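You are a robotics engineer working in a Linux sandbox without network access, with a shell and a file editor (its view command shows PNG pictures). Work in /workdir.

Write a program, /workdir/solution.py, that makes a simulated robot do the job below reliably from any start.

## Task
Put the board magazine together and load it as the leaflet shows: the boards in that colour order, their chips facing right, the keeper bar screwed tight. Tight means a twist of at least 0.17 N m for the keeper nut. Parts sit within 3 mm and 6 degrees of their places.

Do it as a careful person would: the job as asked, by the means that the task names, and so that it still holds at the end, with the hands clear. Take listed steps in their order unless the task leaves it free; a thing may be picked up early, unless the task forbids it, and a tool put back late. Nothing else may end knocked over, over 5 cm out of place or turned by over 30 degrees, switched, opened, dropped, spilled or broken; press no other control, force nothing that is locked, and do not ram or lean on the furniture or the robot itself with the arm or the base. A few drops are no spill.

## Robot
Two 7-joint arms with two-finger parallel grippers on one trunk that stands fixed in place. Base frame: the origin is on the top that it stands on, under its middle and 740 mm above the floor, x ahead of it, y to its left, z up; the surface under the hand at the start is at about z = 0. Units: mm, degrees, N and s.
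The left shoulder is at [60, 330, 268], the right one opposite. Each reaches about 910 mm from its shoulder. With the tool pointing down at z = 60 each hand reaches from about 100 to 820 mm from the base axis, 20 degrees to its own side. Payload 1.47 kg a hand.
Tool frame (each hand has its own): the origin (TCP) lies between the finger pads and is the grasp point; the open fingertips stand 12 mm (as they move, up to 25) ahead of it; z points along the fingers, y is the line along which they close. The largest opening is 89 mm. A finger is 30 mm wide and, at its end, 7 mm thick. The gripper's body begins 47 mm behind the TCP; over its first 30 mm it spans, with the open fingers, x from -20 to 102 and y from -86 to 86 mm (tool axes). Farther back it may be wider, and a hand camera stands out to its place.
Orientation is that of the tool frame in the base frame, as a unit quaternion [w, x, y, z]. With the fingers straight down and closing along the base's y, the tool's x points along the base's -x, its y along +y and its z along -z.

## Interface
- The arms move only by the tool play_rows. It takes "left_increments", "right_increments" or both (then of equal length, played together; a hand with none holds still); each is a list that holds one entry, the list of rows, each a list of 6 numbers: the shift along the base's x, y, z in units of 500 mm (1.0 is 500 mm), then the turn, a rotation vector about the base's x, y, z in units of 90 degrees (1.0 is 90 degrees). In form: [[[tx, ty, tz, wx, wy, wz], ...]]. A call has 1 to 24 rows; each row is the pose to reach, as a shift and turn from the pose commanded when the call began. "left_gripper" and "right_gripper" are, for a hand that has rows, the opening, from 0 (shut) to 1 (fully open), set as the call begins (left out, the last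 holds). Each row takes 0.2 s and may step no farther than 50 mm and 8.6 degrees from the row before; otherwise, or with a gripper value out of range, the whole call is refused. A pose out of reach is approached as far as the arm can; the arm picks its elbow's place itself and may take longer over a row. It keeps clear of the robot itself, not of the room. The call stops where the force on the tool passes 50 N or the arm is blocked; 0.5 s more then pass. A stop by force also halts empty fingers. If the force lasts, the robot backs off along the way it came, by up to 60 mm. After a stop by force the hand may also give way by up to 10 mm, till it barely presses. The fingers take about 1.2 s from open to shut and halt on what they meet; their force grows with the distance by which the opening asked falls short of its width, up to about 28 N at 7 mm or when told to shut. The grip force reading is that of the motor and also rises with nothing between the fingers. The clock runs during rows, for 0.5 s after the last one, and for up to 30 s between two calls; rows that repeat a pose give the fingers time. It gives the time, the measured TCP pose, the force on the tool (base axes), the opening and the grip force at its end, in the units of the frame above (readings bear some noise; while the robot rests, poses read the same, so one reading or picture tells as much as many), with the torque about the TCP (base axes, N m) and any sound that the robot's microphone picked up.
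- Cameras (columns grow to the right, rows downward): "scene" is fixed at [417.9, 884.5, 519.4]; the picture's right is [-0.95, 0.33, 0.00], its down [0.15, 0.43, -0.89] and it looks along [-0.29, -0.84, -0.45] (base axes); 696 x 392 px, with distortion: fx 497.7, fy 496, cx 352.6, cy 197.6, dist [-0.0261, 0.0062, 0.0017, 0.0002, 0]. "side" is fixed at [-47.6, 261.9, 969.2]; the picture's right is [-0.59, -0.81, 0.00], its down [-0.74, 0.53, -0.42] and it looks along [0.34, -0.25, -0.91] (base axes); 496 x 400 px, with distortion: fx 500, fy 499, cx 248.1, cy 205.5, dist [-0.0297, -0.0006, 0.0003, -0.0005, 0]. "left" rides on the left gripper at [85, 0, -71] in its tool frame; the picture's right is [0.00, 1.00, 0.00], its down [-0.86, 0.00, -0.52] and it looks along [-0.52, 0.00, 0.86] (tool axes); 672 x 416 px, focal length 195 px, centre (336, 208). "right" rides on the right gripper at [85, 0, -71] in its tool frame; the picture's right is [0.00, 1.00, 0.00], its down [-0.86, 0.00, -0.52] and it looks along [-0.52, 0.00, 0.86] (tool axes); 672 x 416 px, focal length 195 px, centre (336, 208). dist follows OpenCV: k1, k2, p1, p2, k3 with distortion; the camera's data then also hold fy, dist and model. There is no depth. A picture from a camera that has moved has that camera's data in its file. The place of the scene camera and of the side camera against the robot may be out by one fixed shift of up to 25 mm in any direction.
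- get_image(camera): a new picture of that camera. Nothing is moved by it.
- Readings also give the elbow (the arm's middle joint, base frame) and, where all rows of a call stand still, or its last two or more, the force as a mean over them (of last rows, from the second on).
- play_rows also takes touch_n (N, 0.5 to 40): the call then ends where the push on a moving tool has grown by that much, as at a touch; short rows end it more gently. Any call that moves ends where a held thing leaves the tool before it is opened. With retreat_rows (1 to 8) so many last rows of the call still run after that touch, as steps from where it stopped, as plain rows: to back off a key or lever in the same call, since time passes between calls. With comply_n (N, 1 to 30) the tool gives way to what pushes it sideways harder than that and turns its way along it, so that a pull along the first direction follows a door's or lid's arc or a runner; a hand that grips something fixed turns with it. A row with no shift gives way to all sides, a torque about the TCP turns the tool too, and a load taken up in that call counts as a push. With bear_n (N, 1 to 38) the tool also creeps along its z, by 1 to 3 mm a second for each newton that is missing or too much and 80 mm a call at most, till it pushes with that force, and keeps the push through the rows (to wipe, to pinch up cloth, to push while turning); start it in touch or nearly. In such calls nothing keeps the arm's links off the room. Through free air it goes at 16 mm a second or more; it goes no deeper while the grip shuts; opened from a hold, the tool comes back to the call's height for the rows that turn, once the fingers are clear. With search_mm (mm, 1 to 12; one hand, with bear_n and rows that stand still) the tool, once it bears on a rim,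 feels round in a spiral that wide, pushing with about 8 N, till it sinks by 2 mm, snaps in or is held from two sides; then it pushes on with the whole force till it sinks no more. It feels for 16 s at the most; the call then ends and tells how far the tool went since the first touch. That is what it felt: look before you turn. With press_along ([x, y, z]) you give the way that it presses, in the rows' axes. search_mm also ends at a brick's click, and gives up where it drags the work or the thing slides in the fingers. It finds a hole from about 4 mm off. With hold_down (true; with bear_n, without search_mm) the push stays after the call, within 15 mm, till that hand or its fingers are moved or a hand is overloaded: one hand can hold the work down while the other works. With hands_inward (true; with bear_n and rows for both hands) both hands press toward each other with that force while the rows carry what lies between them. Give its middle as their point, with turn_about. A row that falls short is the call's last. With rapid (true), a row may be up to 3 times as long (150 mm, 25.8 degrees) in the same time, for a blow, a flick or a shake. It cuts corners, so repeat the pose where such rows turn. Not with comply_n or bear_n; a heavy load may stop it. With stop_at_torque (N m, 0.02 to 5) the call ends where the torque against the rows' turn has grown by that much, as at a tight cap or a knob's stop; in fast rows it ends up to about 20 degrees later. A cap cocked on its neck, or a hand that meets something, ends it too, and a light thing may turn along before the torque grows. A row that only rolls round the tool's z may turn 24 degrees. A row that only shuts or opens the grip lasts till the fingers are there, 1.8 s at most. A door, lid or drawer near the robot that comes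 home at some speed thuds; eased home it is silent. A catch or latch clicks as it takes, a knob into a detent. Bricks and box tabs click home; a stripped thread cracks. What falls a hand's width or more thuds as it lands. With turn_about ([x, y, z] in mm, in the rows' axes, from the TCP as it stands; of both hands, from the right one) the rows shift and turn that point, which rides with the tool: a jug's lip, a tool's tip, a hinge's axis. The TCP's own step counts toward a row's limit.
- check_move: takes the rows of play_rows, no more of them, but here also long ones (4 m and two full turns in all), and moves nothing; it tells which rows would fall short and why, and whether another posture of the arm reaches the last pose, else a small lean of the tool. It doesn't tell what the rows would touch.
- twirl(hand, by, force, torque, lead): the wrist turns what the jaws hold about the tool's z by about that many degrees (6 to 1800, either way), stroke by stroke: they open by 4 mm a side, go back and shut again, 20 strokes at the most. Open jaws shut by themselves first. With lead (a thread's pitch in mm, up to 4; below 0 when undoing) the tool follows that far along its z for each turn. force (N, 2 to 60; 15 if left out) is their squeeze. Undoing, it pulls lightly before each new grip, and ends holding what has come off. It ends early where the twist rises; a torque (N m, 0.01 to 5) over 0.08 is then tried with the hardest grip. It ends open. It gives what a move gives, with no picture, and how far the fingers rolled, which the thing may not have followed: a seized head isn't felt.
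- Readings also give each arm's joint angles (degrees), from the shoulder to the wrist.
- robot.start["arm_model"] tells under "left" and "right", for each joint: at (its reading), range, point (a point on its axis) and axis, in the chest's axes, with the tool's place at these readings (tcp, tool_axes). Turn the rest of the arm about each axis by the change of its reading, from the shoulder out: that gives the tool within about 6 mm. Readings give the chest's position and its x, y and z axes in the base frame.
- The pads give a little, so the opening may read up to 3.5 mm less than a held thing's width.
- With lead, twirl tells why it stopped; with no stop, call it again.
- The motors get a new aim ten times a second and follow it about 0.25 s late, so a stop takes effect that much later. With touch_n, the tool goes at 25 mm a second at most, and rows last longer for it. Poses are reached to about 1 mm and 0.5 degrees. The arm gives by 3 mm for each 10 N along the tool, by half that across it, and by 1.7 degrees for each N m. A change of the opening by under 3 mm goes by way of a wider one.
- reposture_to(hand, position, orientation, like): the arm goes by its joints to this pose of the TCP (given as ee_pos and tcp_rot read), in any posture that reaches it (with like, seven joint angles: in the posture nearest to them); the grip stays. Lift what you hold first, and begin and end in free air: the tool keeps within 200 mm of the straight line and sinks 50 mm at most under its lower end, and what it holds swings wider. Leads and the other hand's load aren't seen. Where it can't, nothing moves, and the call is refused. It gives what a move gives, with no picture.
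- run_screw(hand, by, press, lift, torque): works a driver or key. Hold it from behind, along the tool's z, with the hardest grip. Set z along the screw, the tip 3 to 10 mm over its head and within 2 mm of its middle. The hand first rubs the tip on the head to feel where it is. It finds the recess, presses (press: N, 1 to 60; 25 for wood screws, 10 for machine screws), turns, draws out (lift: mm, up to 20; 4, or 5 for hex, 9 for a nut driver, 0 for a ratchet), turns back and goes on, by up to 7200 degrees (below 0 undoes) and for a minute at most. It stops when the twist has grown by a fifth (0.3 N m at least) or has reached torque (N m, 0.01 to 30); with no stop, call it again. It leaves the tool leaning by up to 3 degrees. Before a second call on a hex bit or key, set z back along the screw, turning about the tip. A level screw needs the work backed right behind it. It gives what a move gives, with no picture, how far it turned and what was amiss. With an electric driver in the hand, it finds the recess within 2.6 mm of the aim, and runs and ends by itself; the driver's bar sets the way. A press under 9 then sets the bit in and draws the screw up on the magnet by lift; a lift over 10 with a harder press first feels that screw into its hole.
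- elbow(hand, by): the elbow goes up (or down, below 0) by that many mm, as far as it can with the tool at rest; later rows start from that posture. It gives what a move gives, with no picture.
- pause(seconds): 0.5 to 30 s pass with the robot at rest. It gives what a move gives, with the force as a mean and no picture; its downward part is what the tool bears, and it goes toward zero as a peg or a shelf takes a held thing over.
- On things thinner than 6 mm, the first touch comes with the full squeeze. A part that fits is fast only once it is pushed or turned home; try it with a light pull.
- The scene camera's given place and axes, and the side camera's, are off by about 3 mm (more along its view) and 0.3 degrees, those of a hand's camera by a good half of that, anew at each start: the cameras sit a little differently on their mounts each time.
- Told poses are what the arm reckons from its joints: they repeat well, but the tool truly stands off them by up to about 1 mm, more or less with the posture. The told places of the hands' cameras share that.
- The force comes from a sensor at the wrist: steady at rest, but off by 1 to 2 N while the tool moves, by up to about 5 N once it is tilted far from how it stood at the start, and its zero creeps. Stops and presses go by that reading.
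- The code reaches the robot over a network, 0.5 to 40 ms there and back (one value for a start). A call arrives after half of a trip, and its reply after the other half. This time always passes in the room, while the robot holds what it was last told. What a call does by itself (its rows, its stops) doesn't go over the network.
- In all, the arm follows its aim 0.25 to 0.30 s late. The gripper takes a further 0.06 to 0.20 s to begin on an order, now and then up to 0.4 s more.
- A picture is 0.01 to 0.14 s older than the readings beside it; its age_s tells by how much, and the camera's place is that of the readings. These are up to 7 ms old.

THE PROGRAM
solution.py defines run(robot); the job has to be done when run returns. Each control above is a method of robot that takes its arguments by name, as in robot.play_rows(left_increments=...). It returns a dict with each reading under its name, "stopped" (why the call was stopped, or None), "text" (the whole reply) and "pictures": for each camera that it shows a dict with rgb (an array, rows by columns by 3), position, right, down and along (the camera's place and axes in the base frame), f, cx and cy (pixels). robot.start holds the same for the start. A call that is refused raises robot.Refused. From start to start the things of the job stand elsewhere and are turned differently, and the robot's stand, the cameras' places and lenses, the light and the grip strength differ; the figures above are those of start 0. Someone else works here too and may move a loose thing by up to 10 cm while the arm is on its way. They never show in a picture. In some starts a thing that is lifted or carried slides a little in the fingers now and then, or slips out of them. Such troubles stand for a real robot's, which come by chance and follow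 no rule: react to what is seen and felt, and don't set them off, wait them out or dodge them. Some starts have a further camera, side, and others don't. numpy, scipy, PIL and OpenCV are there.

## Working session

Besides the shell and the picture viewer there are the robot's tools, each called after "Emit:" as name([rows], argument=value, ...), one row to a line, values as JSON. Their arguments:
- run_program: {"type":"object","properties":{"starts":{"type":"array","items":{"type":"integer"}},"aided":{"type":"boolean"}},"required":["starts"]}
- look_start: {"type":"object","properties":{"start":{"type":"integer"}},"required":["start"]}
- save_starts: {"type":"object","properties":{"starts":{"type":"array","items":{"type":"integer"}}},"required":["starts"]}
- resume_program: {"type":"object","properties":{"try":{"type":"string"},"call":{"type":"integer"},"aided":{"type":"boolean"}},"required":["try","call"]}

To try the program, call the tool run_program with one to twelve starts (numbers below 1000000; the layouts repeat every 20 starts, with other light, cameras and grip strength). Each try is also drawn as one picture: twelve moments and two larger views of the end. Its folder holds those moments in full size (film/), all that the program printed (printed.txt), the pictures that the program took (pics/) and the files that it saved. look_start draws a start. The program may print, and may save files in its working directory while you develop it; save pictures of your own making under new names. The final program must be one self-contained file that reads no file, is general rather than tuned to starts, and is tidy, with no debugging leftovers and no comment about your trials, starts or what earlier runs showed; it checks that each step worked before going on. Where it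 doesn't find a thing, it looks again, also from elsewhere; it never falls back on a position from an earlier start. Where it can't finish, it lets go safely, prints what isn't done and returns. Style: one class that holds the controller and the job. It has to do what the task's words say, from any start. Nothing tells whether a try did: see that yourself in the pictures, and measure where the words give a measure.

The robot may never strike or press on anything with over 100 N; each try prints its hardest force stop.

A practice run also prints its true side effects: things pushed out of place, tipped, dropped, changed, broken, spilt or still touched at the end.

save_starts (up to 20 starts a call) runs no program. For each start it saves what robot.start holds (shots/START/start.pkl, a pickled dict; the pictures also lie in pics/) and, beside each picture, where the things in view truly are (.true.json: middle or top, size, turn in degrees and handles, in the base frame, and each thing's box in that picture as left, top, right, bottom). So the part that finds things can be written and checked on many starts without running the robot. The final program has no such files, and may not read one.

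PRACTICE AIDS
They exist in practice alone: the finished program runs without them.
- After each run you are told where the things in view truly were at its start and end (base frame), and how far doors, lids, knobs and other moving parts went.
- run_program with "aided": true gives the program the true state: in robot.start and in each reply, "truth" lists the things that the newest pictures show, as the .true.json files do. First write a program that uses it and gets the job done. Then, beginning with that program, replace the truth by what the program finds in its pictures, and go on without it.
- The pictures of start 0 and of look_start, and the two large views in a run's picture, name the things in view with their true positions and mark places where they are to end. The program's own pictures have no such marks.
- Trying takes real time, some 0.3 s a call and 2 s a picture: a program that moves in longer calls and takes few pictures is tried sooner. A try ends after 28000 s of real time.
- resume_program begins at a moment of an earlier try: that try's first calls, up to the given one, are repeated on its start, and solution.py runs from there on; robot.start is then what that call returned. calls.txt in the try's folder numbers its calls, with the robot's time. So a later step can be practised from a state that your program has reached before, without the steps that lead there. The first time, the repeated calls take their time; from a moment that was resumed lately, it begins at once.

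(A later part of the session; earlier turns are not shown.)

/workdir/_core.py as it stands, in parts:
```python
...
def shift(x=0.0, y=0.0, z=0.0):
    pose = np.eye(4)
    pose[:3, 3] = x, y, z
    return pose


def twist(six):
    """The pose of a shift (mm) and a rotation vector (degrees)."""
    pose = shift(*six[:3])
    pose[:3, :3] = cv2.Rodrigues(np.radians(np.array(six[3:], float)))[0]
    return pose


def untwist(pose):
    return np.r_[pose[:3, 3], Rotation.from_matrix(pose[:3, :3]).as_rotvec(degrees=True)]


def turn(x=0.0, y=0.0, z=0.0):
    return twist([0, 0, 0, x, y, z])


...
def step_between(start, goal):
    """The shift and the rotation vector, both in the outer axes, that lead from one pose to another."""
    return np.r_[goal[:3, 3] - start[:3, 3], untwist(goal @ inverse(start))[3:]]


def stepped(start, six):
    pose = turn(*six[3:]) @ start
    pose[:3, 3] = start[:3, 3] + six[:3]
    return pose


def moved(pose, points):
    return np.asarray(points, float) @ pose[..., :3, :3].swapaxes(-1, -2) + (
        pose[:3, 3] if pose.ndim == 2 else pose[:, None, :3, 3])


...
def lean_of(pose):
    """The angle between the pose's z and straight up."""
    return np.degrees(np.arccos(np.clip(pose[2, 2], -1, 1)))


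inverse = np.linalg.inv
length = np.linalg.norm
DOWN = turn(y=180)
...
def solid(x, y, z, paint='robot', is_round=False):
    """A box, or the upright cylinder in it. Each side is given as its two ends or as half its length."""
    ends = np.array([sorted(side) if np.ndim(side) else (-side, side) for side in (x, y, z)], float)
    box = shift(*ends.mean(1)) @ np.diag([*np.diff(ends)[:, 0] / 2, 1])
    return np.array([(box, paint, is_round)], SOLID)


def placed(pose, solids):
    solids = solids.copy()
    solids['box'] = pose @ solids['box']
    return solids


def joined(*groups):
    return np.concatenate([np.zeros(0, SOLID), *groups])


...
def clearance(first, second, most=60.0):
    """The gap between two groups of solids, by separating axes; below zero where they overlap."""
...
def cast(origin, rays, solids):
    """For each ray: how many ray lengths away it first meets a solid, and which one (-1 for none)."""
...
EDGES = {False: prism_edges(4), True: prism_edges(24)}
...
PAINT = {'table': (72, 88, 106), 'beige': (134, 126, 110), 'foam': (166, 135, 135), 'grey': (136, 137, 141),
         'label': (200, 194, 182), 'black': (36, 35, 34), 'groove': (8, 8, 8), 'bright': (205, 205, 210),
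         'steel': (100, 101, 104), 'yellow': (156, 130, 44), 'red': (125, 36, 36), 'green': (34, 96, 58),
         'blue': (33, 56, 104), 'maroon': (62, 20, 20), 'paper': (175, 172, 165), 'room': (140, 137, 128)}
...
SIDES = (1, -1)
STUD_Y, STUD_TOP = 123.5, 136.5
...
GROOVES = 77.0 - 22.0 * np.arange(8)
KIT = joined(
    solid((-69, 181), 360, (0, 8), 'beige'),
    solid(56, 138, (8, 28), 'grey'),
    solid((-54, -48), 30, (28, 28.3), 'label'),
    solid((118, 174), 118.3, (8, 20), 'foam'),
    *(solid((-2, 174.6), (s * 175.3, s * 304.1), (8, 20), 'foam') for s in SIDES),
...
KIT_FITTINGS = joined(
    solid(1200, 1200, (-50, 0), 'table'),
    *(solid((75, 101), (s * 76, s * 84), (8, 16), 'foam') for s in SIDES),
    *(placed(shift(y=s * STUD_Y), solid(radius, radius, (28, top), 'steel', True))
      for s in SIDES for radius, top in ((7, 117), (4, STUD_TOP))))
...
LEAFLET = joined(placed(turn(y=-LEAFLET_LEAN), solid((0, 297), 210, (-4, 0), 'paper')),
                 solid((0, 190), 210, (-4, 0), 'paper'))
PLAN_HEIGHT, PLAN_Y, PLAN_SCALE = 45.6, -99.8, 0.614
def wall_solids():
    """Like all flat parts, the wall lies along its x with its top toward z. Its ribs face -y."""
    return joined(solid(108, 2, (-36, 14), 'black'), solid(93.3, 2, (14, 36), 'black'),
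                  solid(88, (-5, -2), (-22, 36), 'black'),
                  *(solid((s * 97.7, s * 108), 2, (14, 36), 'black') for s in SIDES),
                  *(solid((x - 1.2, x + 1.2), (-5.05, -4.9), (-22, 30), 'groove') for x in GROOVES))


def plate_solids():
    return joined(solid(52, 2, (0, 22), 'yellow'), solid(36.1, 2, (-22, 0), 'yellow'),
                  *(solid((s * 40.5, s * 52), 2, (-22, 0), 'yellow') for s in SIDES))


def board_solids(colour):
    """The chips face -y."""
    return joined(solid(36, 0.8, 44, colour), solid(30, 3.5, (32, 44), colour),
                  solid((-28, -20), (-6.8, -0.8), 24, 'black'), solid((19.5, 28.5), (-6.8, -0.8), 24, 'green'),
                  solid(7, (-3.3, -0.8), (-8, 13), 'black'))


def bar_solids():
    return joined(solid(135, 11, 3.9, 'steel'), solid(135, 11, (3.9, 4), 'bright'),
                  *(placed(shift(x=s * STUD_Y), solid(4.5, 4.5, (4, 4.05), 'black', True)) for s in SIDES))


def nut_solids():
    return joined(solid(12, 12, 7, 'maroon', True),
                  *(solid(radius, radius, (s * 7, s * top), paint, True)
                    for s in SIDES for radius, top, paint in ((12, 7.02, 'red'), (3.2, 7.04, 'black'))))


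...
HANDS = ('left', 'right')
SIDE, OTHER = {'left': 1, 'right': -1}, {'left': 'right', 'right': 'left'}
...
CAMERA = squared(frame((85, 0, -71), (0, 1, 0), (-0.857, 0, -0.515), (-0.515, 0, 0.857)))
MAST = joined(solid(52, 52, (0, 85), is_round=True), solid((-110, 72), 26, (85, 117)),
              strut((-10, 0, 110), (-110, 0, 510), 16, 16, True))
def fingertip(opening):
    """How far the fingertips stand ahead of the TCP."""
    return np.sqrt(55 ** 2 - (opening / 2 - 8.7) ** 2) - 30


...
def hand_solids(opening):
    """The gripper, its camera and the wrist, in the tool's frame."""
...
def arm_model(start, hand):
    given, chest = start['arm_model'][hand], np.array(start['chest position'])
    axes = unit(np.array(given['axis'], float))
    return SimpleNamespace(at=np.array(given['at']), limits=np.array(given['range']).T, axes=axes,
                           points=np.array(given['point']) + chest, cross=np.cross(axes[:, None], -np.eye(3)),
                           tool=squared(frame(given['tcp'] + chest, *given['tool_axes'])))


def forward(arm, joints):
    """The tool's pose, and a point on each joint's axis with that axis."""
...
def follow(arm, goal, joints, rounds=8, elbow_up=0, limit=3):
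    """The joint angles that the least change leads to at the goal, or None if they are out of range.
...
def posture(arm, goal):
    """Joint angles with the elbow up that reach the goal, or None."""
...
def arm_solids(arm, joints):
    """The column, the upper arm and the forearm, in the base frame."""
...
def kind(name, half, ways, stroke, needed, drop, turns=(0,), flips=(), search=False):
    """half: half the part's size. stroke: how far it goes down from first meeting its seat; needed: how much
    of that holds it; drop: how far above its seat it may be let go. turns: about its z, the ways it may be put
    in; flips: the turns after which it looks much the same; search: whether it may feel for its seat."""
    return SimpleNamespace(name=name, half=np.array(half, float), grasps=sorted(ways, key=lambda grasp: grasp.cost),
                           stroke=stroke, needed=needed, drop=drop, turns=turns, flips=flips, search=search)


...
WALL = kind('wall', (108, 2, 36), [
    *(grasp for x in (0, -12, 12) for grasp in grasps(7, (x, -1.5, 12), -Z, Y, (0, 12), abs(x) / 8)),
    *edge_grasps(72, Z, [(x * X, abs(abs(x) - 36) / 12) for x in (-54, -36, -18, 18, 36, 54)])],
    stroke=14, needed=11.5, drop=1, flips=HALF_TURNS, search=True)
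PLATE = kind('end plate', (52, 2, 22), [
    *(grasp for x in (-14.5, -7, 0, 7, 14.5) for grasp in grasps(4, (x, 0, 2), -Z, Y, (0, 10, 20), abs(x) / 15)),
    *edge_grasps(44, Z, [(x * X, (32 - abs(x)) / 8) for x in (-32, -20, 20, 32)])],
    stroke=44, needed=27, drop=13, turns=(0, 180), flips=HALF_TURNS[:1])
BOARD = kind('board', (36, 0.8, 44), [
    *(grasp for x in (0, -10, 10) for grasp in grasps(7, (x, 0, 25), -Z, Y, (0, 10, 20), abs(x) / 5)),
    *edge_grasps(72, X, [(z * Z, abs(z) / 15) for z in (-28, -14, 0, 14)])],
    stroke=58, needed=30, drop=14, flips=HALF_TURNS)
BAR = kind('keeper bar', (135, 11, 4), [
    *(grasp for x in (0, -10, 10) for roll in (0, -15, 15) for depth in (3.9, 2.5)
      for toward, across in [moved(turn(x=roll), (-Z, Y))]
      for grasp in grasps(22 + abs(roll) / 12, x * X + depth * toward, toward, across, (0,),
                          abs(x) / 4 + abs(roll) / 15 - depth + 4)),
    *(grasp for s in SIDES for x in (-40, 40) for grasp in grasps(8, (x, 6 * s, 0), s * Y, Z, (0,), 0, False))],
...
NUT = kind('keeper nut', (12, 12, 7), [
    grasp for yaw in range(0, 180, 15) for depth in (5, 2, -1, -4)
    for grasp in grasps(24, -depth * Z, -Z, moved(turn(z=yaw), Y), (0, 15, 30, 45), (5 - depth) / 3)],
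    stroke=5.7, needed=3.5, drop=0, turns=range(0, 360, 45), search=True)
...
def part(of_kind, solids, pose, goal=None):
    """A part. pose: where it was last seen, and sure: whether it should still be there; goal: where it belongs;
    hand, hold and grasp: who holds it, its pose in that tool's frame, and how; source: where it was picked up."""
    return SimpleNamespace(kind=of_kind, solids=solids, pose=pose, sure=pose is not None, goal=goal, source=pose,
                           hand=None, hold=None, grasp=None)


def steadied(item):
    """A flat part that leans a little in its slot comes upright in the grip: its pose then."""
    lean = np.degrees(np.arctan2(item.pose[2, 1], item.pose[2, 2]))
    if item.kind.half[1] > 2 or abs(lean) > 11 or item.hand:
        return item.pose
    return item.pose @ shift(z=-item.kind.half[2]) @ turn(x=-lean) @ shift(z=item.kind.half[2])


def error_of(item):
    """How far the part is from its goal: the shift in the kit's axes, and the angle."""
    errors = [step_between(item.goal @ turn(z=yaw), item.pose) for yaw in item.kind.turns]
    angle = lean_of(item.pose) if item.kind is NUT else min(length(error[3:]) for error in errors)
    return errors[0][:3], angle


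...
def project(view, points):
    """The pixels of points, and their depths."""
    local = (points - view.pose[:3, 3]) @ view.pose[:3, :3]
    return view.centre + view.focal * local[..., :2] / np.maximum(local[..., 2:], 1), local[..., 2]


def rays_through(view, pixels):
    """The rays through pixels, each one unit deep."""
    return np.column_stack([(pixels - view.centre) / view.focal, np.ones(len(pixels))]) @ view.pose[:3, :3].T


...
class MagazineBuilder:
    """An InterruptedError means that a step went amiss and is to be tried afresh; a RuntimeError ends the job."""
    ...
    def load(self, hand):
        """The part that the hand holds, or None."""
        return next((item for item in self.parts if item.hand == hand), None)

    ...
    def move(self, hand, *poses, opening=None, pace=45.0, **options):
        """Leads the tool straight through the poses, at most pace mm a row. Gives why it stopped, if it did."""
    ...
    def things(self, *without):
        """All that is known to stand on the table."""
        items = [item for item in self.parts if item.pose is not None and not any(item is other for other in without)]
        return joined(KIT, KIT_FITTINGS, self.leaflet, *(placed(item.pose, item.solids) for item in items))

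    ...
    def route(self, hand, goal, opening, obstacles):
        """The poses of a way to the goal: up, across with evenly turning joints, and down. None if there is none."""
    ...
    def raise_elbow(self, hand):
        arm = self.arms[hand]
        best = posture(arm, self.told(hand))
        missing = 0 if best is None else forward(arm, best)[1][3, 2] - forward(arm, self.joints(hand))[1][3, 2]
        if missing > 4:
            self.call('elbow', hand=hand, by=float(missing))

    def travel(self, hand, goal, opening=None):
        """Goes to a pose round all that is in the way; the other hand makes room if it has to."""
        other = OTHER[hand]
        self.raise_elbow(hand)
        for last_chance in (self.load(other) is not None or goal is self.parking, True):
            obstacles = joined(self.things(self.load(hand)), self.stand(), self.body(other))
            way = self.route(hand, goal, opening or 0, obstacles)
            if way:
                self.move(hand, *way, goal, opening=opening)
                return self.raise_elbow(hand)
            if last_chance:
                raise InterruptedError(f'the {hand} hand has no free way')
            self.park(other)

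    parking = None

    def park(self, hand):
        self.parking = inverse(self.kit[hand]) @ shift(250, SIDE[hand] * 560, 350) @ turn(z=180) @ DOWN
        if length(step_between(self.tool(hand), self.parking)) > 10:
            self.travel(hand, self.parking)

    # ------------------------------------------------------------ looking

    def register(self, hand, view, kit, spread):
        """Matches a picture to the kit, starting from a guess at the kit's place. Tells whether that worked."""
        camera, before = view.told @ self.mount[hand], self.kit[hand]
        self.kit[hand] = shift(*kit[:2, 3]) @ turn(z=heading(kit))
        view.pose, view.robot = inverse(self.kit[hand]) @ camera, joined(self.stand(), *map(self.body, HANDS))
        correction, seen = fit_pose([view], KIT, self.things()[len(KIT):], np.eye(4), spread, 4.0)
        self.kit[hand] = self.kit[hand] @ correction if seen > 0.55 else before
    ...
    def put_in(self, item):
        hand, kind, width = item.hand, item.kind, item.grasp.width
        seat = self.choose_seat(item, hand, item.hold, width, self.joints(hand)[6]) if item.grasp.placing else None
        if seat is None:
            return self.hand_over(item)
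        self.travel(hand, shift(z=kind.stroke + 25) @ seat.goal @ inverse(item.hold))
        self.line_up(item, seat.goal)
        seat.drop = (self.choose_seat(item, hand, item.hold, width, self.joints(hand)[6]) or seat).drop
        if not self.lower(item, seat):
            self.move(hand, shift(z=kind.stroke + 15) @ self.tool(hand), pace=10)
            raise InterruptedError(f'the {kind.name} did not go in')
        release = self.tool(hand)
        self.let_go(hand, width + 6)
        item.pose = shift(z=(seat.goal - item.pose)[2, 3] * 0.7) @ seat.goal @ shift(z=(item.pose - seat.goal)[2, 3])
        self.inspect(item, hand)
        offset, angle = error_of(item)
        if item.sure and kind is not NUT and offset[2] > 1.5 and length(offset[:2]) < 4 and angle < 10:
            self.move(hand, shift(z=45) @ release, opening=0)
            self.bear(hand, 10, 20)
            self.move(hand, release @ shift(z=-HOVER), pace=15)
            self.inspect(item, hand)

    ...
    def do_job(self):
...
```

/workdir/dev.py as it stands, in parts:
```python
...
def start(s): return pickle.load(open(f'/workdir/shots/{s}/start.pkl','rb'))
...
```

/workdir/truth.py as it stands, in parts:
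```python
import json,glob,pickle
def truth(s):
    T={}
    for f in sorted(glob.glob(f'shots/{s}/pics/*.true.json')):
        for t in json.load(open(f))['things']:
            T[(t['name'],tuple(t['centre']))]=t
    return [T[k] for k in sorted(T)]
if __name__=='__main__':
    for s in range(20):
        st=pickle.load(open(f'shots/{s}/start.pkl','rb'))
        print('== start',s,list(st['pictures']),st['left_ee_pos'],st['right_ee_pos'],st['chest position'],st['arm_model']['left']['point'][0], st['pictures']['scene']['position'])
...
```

```bash
cd /workdir && python3 - <<'E'
s=open('src/d_job.py').read()
a=s.index("    def travel(self"); b=s.index("    # ------------------------------------------------------------ looking")
s=s[:a]+'''    def travel(self, hand, goal, opening=None, make_room=True):
        """Goes to a pose round all that is in the way; the other hand makes room if it has to."""
        other = OTHER[hand]
        self.raise_elbow(hand)
        way = self.route(hand, goal, opening or 0, joined(self.things(self.load(hand)), self.stand(), self.body(other)))
        if way:
            self.move(hand, *way, goal, opening=opening)
            self.raise_elbow(hand)
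        elif make_room and not self.load(other):
            self.park(other)
            self.travel(hand, goal, opening, False)
        else:
            raise InterruptedError(f'the {hand} hand has no free way')

    def park(self, hand):
        pose = inverse(self.kit[hand]) @ shift(250, SIDE[hand] * 560, 350) @ turn(z=180) @ DOWN
        if length(step_between(self.tool(hand), pose)) > 10:
            self.travel(hand, pose, make_room=False)

'''+s[b:]
s=s.replace("item.pose = shift(z=(seat.goal - item.pose)[2, 3] * 0.7) @ seat.goal @ shift(z=(item.pose - seat.goal)[2, 3])","item.pose = shift(z=0.3 * (item.pose - seat.goal)[2, 3]) @ seat.goal")
open('src/d_job.py','w').write(s)
E
cat > debug_tail.py <<'E'


# ---- development only: logging
import pickle, time, traceback
np.set_printoptions(precision=1, suppress=True, linewidth=200)
_LOG = open(globals().get('LOGNAME', 'log.txt'), 'w')
_VIEWS = []
_B = [None]
def _log(*a): print(f"{_B[0].reading['t']:7.1f} {time.process_time():5.0f}", *a, file=_LOG, flush=True)
def _name(it): return it.kind.name.split()[-1] + str([i for i, p in enumerate(_B[0].parts) if p is it][0])
def _p(T): return None if T is None else untwist(T)
def _wrap(name, before=None, after=None):
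    inner = getattr(MagazineBuilder, name)
    def outer(self, *a, **k):
        _B[0] = self
        if before: before(self, *a, **k)
        try: r = inner(self, *a, **k)
        except (InterruptedError, RuntimeError) as e:
            if not getattr(e, 'logged', 0): _log('!!', name, e); e.logged = 1
            raise
        if after: after(self, r, *a, **k)
        return r
    setattr(MagazineBuilder, name, outer)
def _after_call(self, r, control, **k):
    h = k.get('hand') or ('left' if 'left_increments' in k else 'right'); R = self.reading
    o = {x: v for x, v in k.items() if 'increments' not in x and x not in ('hand', 'press_along') and 'gripper' not in x}
    if r or o or length(R[h + '_contact_force']) > 3 or h + '_gripper' in k:
        _log('   ', h[0], control[:5], o or '', self.tool(h)[:3, 3], 'F', R[h + '_contact_force'], 'op', R[h + '_opening'], [round(j) for j in R[h + '_joint angles']], r[:110], R.get('fingers rolled', ''))
_wrap('call', after=_after_call)
def _after_look(self, v, hand):
    _VIEWS.append(dict(t=self.reading['t'], hand=hand, rgb=v.raw, told=v.told, pose=v.pose, robot=v.robot, focal=v.focal, centre=v.centre, leaflet=self.leaflet,
                       parts=[(p.kind.name, getattr(p, 'colour', None), p.pose, p.hand) for p in self.parts], truth=v.truth, kit=self.kit[hand]))
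    _log('  look', len(_VIEWS) - 1, hand[0], v.matched, v.pose[:3, 3], 'kit', np.array2string(_p(self.kit[hand]), precision=2))
_wrap('look', after=_after_look)
_mv = make_view
def make_view(picture):
    v = _mv(picture); v.raw = picture['rgb']; v.truth = None; return v
_fp = fit_pose
def fit_pose(views, solids, others, guess, spread, spacing=3.0):
    pose, seen = _fp(views, solids, others, guess, spread, spacing)
    caller = traceback.extract_stack(limit=2)[0].name
    if caller in ('line_up', 'inspect') or (caller == 'register' and seen < 0.7):
        _log('  fit', caller, len(views), round(seen, 2), 'moved', _p(inverse(guess) @ pose), 'at', _p(pose))
    return pose, seen
_lk = likeliest
def likeliest(views, solids, known, guesses, spread):
    r = _lk(views, solids, known, guesses, spread)
    _log('  likeliest', len(views), len(guesses), _p(r[0]), 'lean', None if r[0] is None else round(lean_of(r[0])), round(r[1], 2), round(r[2])); return r
_cal = calibrate
def calibrate(views):
    m = _cal(views); _log('mount', np.array2string(_p(m), precision=2), [np.array2string(_p(v.told @ m @ inverse(v.pose)), precision=2) for v in views]); return m
_wrap('install', before=lambda s, it: _log('INSTALL', _name(it), getattr(it, 'colour', ''), 'goal', _p(it.goal)), after=lambda s, r, it: _log('HOME', _name(it), error_of(it)[0], round(error_of(it)[1], 1)))
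_wrap('take', before=lambda s, it, p: _log('take', _name(it), p.hand, 'cost', round(p.cost, 1), 'op', p.opening, 'w', p.grasp.width, 'tip', moved(p.grasp.pose, (0, 0, fingertip(p.grasp.width))), 'z', (it.pose @ p.grasp.pose)[:3, 2] * 10, 'x', (it.pose @ p.grasp.pose)[:3, 0] * 10))
_wrap('lower', before=lambda s, it, seat: _log('lower drop', seat.drop, 'hold change', _p(it.grasp.pose @ it.hold)), after=lambda s, r, it, seat: _log('lowered', r, step_between(seat.goal, it.pose)))
for _n in ('locate', 'hand_over', 'tighten'): _wrap(_n, before=lambda s, it, n=_n: _log(n.upper(), _name(it)), after=lambda s, r, it, n=_n: _log(n, 'gave', r, _p(it.pose)))
_wrap('park', before=lambda s, h: _log('park', h))
_wrap('read_racks', after=lambda s, r, v: _log('racks', [b.colour for b in s.boards], s.order))
def run(robot):
    b = _B[0] = MagazineBuilder(robot)
    try: b.do_job()
    finally:
        for v in _VIEWS: v['rgb'] = cv2.imencode('.jpg', v['rgb'], [cv2.IMWRITE_JPEG_QUALITY, 97, cv2.IMWRITE_JPEG_SAMPLING_FACTOR, 0x111111])[1]
        pickle.dump(_VIEWS, open(globals().get('VIEWNAME', 'views.pkl'), 'wb'))
E
cat > build.sh <<'E'
#!/bin/bash
cd /workdir
if [ "$1" = final ]; then cat src/[a-z]_*.py > solution.py; else cat src/[a-z]_*.py $2 debug_tail.py > solution.py; fi
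python3 -c "import ast;ast.parse(open('solution.py').read())"; wc -l solution.py
E
chmod +x build.sh
cat > mock.py <<'E'
import sys,pickle,time,glob,numpy as np,cv2
from truth import truth
S=int(sys.argv[1]); SLIPS=dict(x.split(':') for x in sys.argv[2:])   # liftnumber:mode
G={'LOGNAME':f'm/log{S}.txt','VIEWNAME':f'm/views{S}.pkl'}
exec(compile(''.join(open(f).read() for f in sorted(glob.glob('src/[a-z]_*.py')))+open('debug_tail.py').read(),'_core.py','exec'),G); globals().update({k:v for k,v in G.items() if not k.startswith('__')})
open('_core.py','w').write(''.join(open(f).read() for f in sorted(glob.glob('src/[a-z]_*.py')))+open('debug_tail.py').read())
import os; rng=np.random.default_rng(int(os.environ.get('SEED',S)))
NUTS={0:[(55,450),(100,-4)],1:[(34,207),(152,-248)],2:[(396,-268),(463,398)],3:[(346,349),(459,-249)],4:[(70,-218),(164,488,44)],5:[(38,-127),(135,59)],6:[(174,-312),(533,275)],7:[(79,-234),(235,512)],8:[(151,-66),(282,524)],9:[(121,199),(176,-234)],10:[(382,442),(403,-27)],11:[(176,-14),(553,373)],12:[(180,464),(218,-278)],13:[(150,461),(214,-296)],14:[(155,-243),(243,463)],15:[(320,-248,45),(408,281)],16:[(93,87),(218,442)],17:[(106,83),(147,451)],18:[(97,195),(265,-207)],19:[(262,534),(278,-290)]}
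class Mock:
    class Refused(Exception): pass
    def __init__(s):
        st=pickle.load(open(f'shots/{S}/start.pkl','rb')); s.st=st; s.t=0
        b=[t for t in truth(S) if t['name']=='keeper bar'][0]['centre']; s.K=K=shift(b[0]-88,b[1])
        lf=[t for t in truth(S) if 'leaf' in t['name']]
        L=shift(*lf[0]['centre'][:2],4)@turn(z=lf[0]['yaw']+90)@shift(x=-96.5) if lf else K@shift(215,20,4)
        plan=L@turn(y=-60)@shift(PLAN_HEIGHT,PLAN_Y)@np.diag([PLAN_SCALE,PLAN_SCALE,1,1])
        cols=dict(r='red',g='green',b='blue')
        s.decor=placed(plan,joined(solid(56,138,(0,.1),'steel'),*(placed(shift(y=q*STUD_Y),solid(12,12,(0,.3),'red',True)) for q in SIDES),*(solid(30,(y-3.5,y+3.5),(0,.2),cols[c]) for y,c in zip(GROOVES,'ggbrgbbr')),solid(11,135,(0,.25),'bright')))
        s.fixed=joined(placed(K,joined(KIT,KIT_FITTINGS)),placed(L,LEAFLET))
        P=[]
        for x,y,c in [(46,-200,'green'),(46,-280,'green'),(126,-280,'blue'),(126,-200,'red'),(126,280,'green'),(46,280,'blue'),(126,200,'blue'),(46,200,'red')]:
            P.append(part(BOARD,board_solids(c),K@shift(x,y,8)@turn(x=4)@shift(z=44)))
        for q in SIDES: P.append(part(PLATE,plate_solids(),K@shift(-36,q*225,30)@turn(z=90)))
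        for q in SIDES: P.append(part(WALL,wall_solids(),K@shift(146+16.5*q,0,8)@turn(z=-90*q)@turn(x=rng.uniform(3,6))@shift(z=36)))
        P.append(part(BAR,bar_solids(),K@shift(88,0,20)@turn(z=90)))
        for n in NUTS[S]:
            p=moved(inverse(K),(n[0],n[1],0)); on=-69<p[0]<181 and abs(p[1])<360
            T=shift(n[0],n[1],15 if on else 7)
            if len(n)>2: T=shift(n[0],n[1],13.5)@turn(x=-44*np.sign(p[1]))
            P.append(part(NUT,nut_solids(),T))
        s.P=P; s.arm={h:arm_model(st,h) for h in HANDS}; s.j={h:np.array(st[h+'_joint angles']) for h in HANDS}
        s.cmd={h:forward(s.arm[h],s.j[h])[0] for h in HANDS}; s.op={h:88.8 for h in HANDS}; s.hold={h:None for h in HANDS}
        s.mount={h:twist(rng.normal(size=6)*[1,1.2,2,.12,.12,.12]) for h in HANDS}; s.lifts=0; s.slip=None; s.said=set()
        s.start={**st,**s.read()}
    def tool(s,h): return forward(s.arm[h],s.j[h])[0]
    def read(s,stop=None):
        r={'t':s.t,'stopped':stop,'text':''}
        for h in HANDS:
            T=s.tool(h); q=Rotation.from_matrix(T[:3,:3]).as_quat()
            r.update({h+'_ee_pos':T[:3,3].round(1),h+'_tcp_rot':np.roll(q,1).round(3),h+'_opening':round(s.op[h],1),h+'_joint angles':s.j[h].round(1),h+'_contact_force':[0,0,0]})
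        return r
    def body(s,h): return joined(placed(s.tool(h),hand_solids(s.op[h])),arm_solids(s.arm[h],s.j[h])[2:])
    def stand(s): return joined(MAST,*(arm_solids(s.arm[h],s.j[h])[:2] for h in HANDS))
    def say(s,*a):
        if a[:3] not in s.said: s.said.add(a[:3]); print('  MOCK',round(s.t),*a); G['_log']('MOCK',*a)
    def collide(s,h):
        held=s.hold[h] and s.hold[h][0]
        B=s.body(h)
        for nm,o in [('fixed',s.fixed),('other',s.body(OTHER[h]))]+[(p.kind.name+str(i),placed(p.pose,p.solids)) for i,p in enumerate(s.P) if p is not held]:
            c=clearance(B,o,1)
            if c<-1: s.say('hand',h,nm,round(c,1),s.tool(h)[:3,3]-s.K[:3,3])
        if clearance(B[:-3],s.stand(),1)<-1: s.say('hand',h,'stand')
    def play_rows(s,**k):
        h='left' if 'left_increments' in k else 'right'; rows=np.array(k[h+'_increments'][0])*[500,500,500,90,90,90]
        assert 1<=len(rows)<=24
        poses=[stepped(s.cmd[h],r) for r in rows]
        for a,b in zip([s.cmd[h]]+poses,poses):
            d=step_between(a,b)
            if length(d[:3])>50 or length(d[3:])>8.6: raise s.Refused(f'step {d}')
        if h+'_gripper' in k: assert 0<=k[h+'_gripper']<=1; s.setgrip(h,k[h+'_gripper']*88.8)
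        if 'bear_n' in k: s.say('bear',h,s.t); poses=[]
        stop=None
        for n,T in enumerate(poses):
            s.t+=.2; s.cmd[h]=T
            j=follow(s.arm[h],stepped(T,rng.normal(size=6)*[.3,.3,.3,.1,.1,.1]*(n==len(poses)-1)),s.j[h],15,limit=0)
            if j is None: s.say('unreachable',h,s.t,T[:3,3],s.j[h]); s.cmd[h]=s.tool(h); break
            s.j[h]=j
            if s.hold[h]:
                p=s.hold[h][0]; p.pose=s.tool(h)@s.hold[h][1]
                if s.slip and p.pose[2,3]>p.source[2,3]+40: s.drop(h,p); stop='the held thing left the tool'; s.cmd[h]=s.tool(h); break
            s.collide(h)
        s.t+=.5
        return s.read(stop)
    def drop(s,h,p):
        mode=s.slip; s.slip=None
        if mode=='slide': s.hold[h]=(p,s.hold[h][1]@shift(2,0,-6)@turn(y=5)); return
        s.hold[h]=None; s.op[h]=0
        if mode=='back': p.pose=p.source; return
        others=joined(s.fixed,s.stand(),*(placed(q.pose,q.solids) for q in s.P if q is not p))
        while True:
            R=turn(z=rng.uniform(0,360))@turn(x=0 if p.kind in (BAR,NUT) else rng.choice([90,-90]))
            xy=p.pose[:2,3]+rng.normal(size=2)*70
            for z in np.arange(60,0,-.5):
                if clearance(placed(shift(*xy,z)@R,p.solids),others,1)<0: break
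            if z<30: p.pose=shift(*xy,z+.5)@R; break
        s.say('dropped',p.kind.name,s.t,untwist(inverse(s.K)@p.pose))
    def setgrip(s,h,mm):
        T=s.tool(h)
        if s.hold[h]:
            if mm>s.op[h]:
                p=s.hold[h][0]; s.hold[h]=None; s.op[h]=mm
                if s.hold[OTHER[h]] and s.hold[OTHER[h]][0] is p: return
                L=inverse(s.K)@p.pose; z={'wall':50,'end plate':64,'board':72,'keeper bar':121,'keeper nut':138}[p.kind.name]
                G['_log']('MOCK released',p.kind.name,untwist(L)); p.pose=shift(z=z-L[2,3])@p.pose
            return
        if mm<s.op[h]:
            probe=placed(T,solid(15,s.op[h]/2,(-10,fingertip(s.op[h]*.8)))) 
            for p in s.P:
                if clearance(probe,placed(p.pose,p.solids),1)<0 and mm<1:
                    H=inverse(T)@steadied(p)
                    if p.kind is NUT: w=24; H[1,3]=0
                    else:
                        ax=np.abs(H[1,:3]).argmax(); w={0:2*p.kind.half[0],2:2*p.kind.half[2],1:{'wall':7,'end plate':4,'board':7,'keeper bar':23}[p.kind.name]}[ax]
                    s.hold[h]=(p,H); s.op[h]=w; p.source=p.pose; p.pose=T@H; s.lifts+=1; s.slip=SLIPS.get(str(s.lifts)); G['_log']('MOCK gripped',p.kind.name,H[:3,3],s.lifts); return
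        s.op[h]=mm
    def check_move(s,**k): return {'text':'every row is in reach'}
    def elbow(s,hand,by):
        j=posture(s.arm[hand],s.tool(hand)); j[6]=s.j[hand][6]+(j[6]-s.j[hand][6]+180)%360-180
        if abs(j[6])<174: s.j[hand]=j
        s.t+=1.5; return s.read()
    def twirl(s,hand,**k):
        T=s.tool(hand); p=min((p for p in s.P if p.kind is NUT),key=lambda p:length((p.pose-T)[:3,3]))
        G['_log']('MOCK twirl',(inverse(T)@p.pose)[:3,3]); p.pose=shift(*p.pose[:2,3],132); s.t+=165
        return s.read('the twist at the wrist rose to the torque asked for')
    def get_image(s,camera):
        told=s.tool(camera)@CAMERA; v=SimpleNamespace(pose=told@s.mount[camera],focal=195.,centre=np.array([335.5,207.5]))
        R=joined(s.stand(),*map(s.body,HANDS)); R['paint']='paper'
        sizes=length(R['box'][:,:3,:3],axis=1); R['paint'][np.sort(sizes,1)[:,1]<17]='black'
        scene=joined(s.fixed,s.decor,R,*(placed(p.pose,p.solids) for p in s.P))
        rr,cc=np.mgrid[:416,:672]; rays=rays_through(v,np.column_stack([cc.ravel(),rr.ravel()])).reshape(416,672,3)
        depth=np.full((416,672),np.inf); im=np.zeros((416,672,3),np.float32)+PAINT['room']
        for i in range(len(scene)):
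            px,d=project(v,moved(scene['box'][i],EDGES[False][:,:2].reshape(-1,3)))
            if d.max()<1: continue
            lo,hi=np.clip([px.min(0),px.max(0)+2],0,(672,416)).astype(int)
            sl=np.s_[lo[1]:hi[1],lo[0]:hi[0]]; r=rays[sl]
            if not r.size: continue
            t=cast(v.pose[:3,3],r.reshape(-1,3),scene[i:i+1])[0].reshape(r.shape[:2])
            m=t<depth[sl]; depth[sl][m]=t[m]; im[sl][m]=PAINT[scene['paint'][i]]
        im=cv2.GaussianBlur(im,(0,0),.7)+rng.normal(size=im.shape)*2
        return {'pictures':{camera:dict(rgb=np.clip(im,0,255).astype(np.uint8),position=told[:3,3],right=told[:3,0],down=told[:3,1],along=told[:3,2],f=195.,cx=336.,cy=208.)}}
m=Mock(); t=time.time(); G['run'](m); print(S,'sim',round(m.t),'real',round(time.time()-t),'pictures',len(G['_VIEWS']))
E
mkdir -p m; timeout 550 python3 mock.py 0; cut -c1-200 m/log0.txt | head -120
```

```text
stopped, as the right hand has no free way. Not done: taking stock, the walls, the end plates, the boards, the keeper bar, the keeper nuts
the left hand has no free way
the right hand has no free way
0 sim 3 real 0 pictures 0
    1.5     1     l elbow {'by': 22.39771432049622} [452.4 238.1 263.2] F [0, 0, 0] op 88.8 [13, -14, 0, 126, 0, 68, -167]  
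    1.5     1 park right
    3.0     1     r elbow {'by': 4.781007648765581} [ 364.1 -143.2  336.9] F [0, 0, 0] op 88.8 [28, -24, 3, 122, 1, 82, -150]  
    3.0     1 !! park the right hand has no free way
    3.0     1 park left
    3.0     1 !! park the left hand has no free way
    3.0     1 park right
    3.0     1 !! park the right hand has no free way
```

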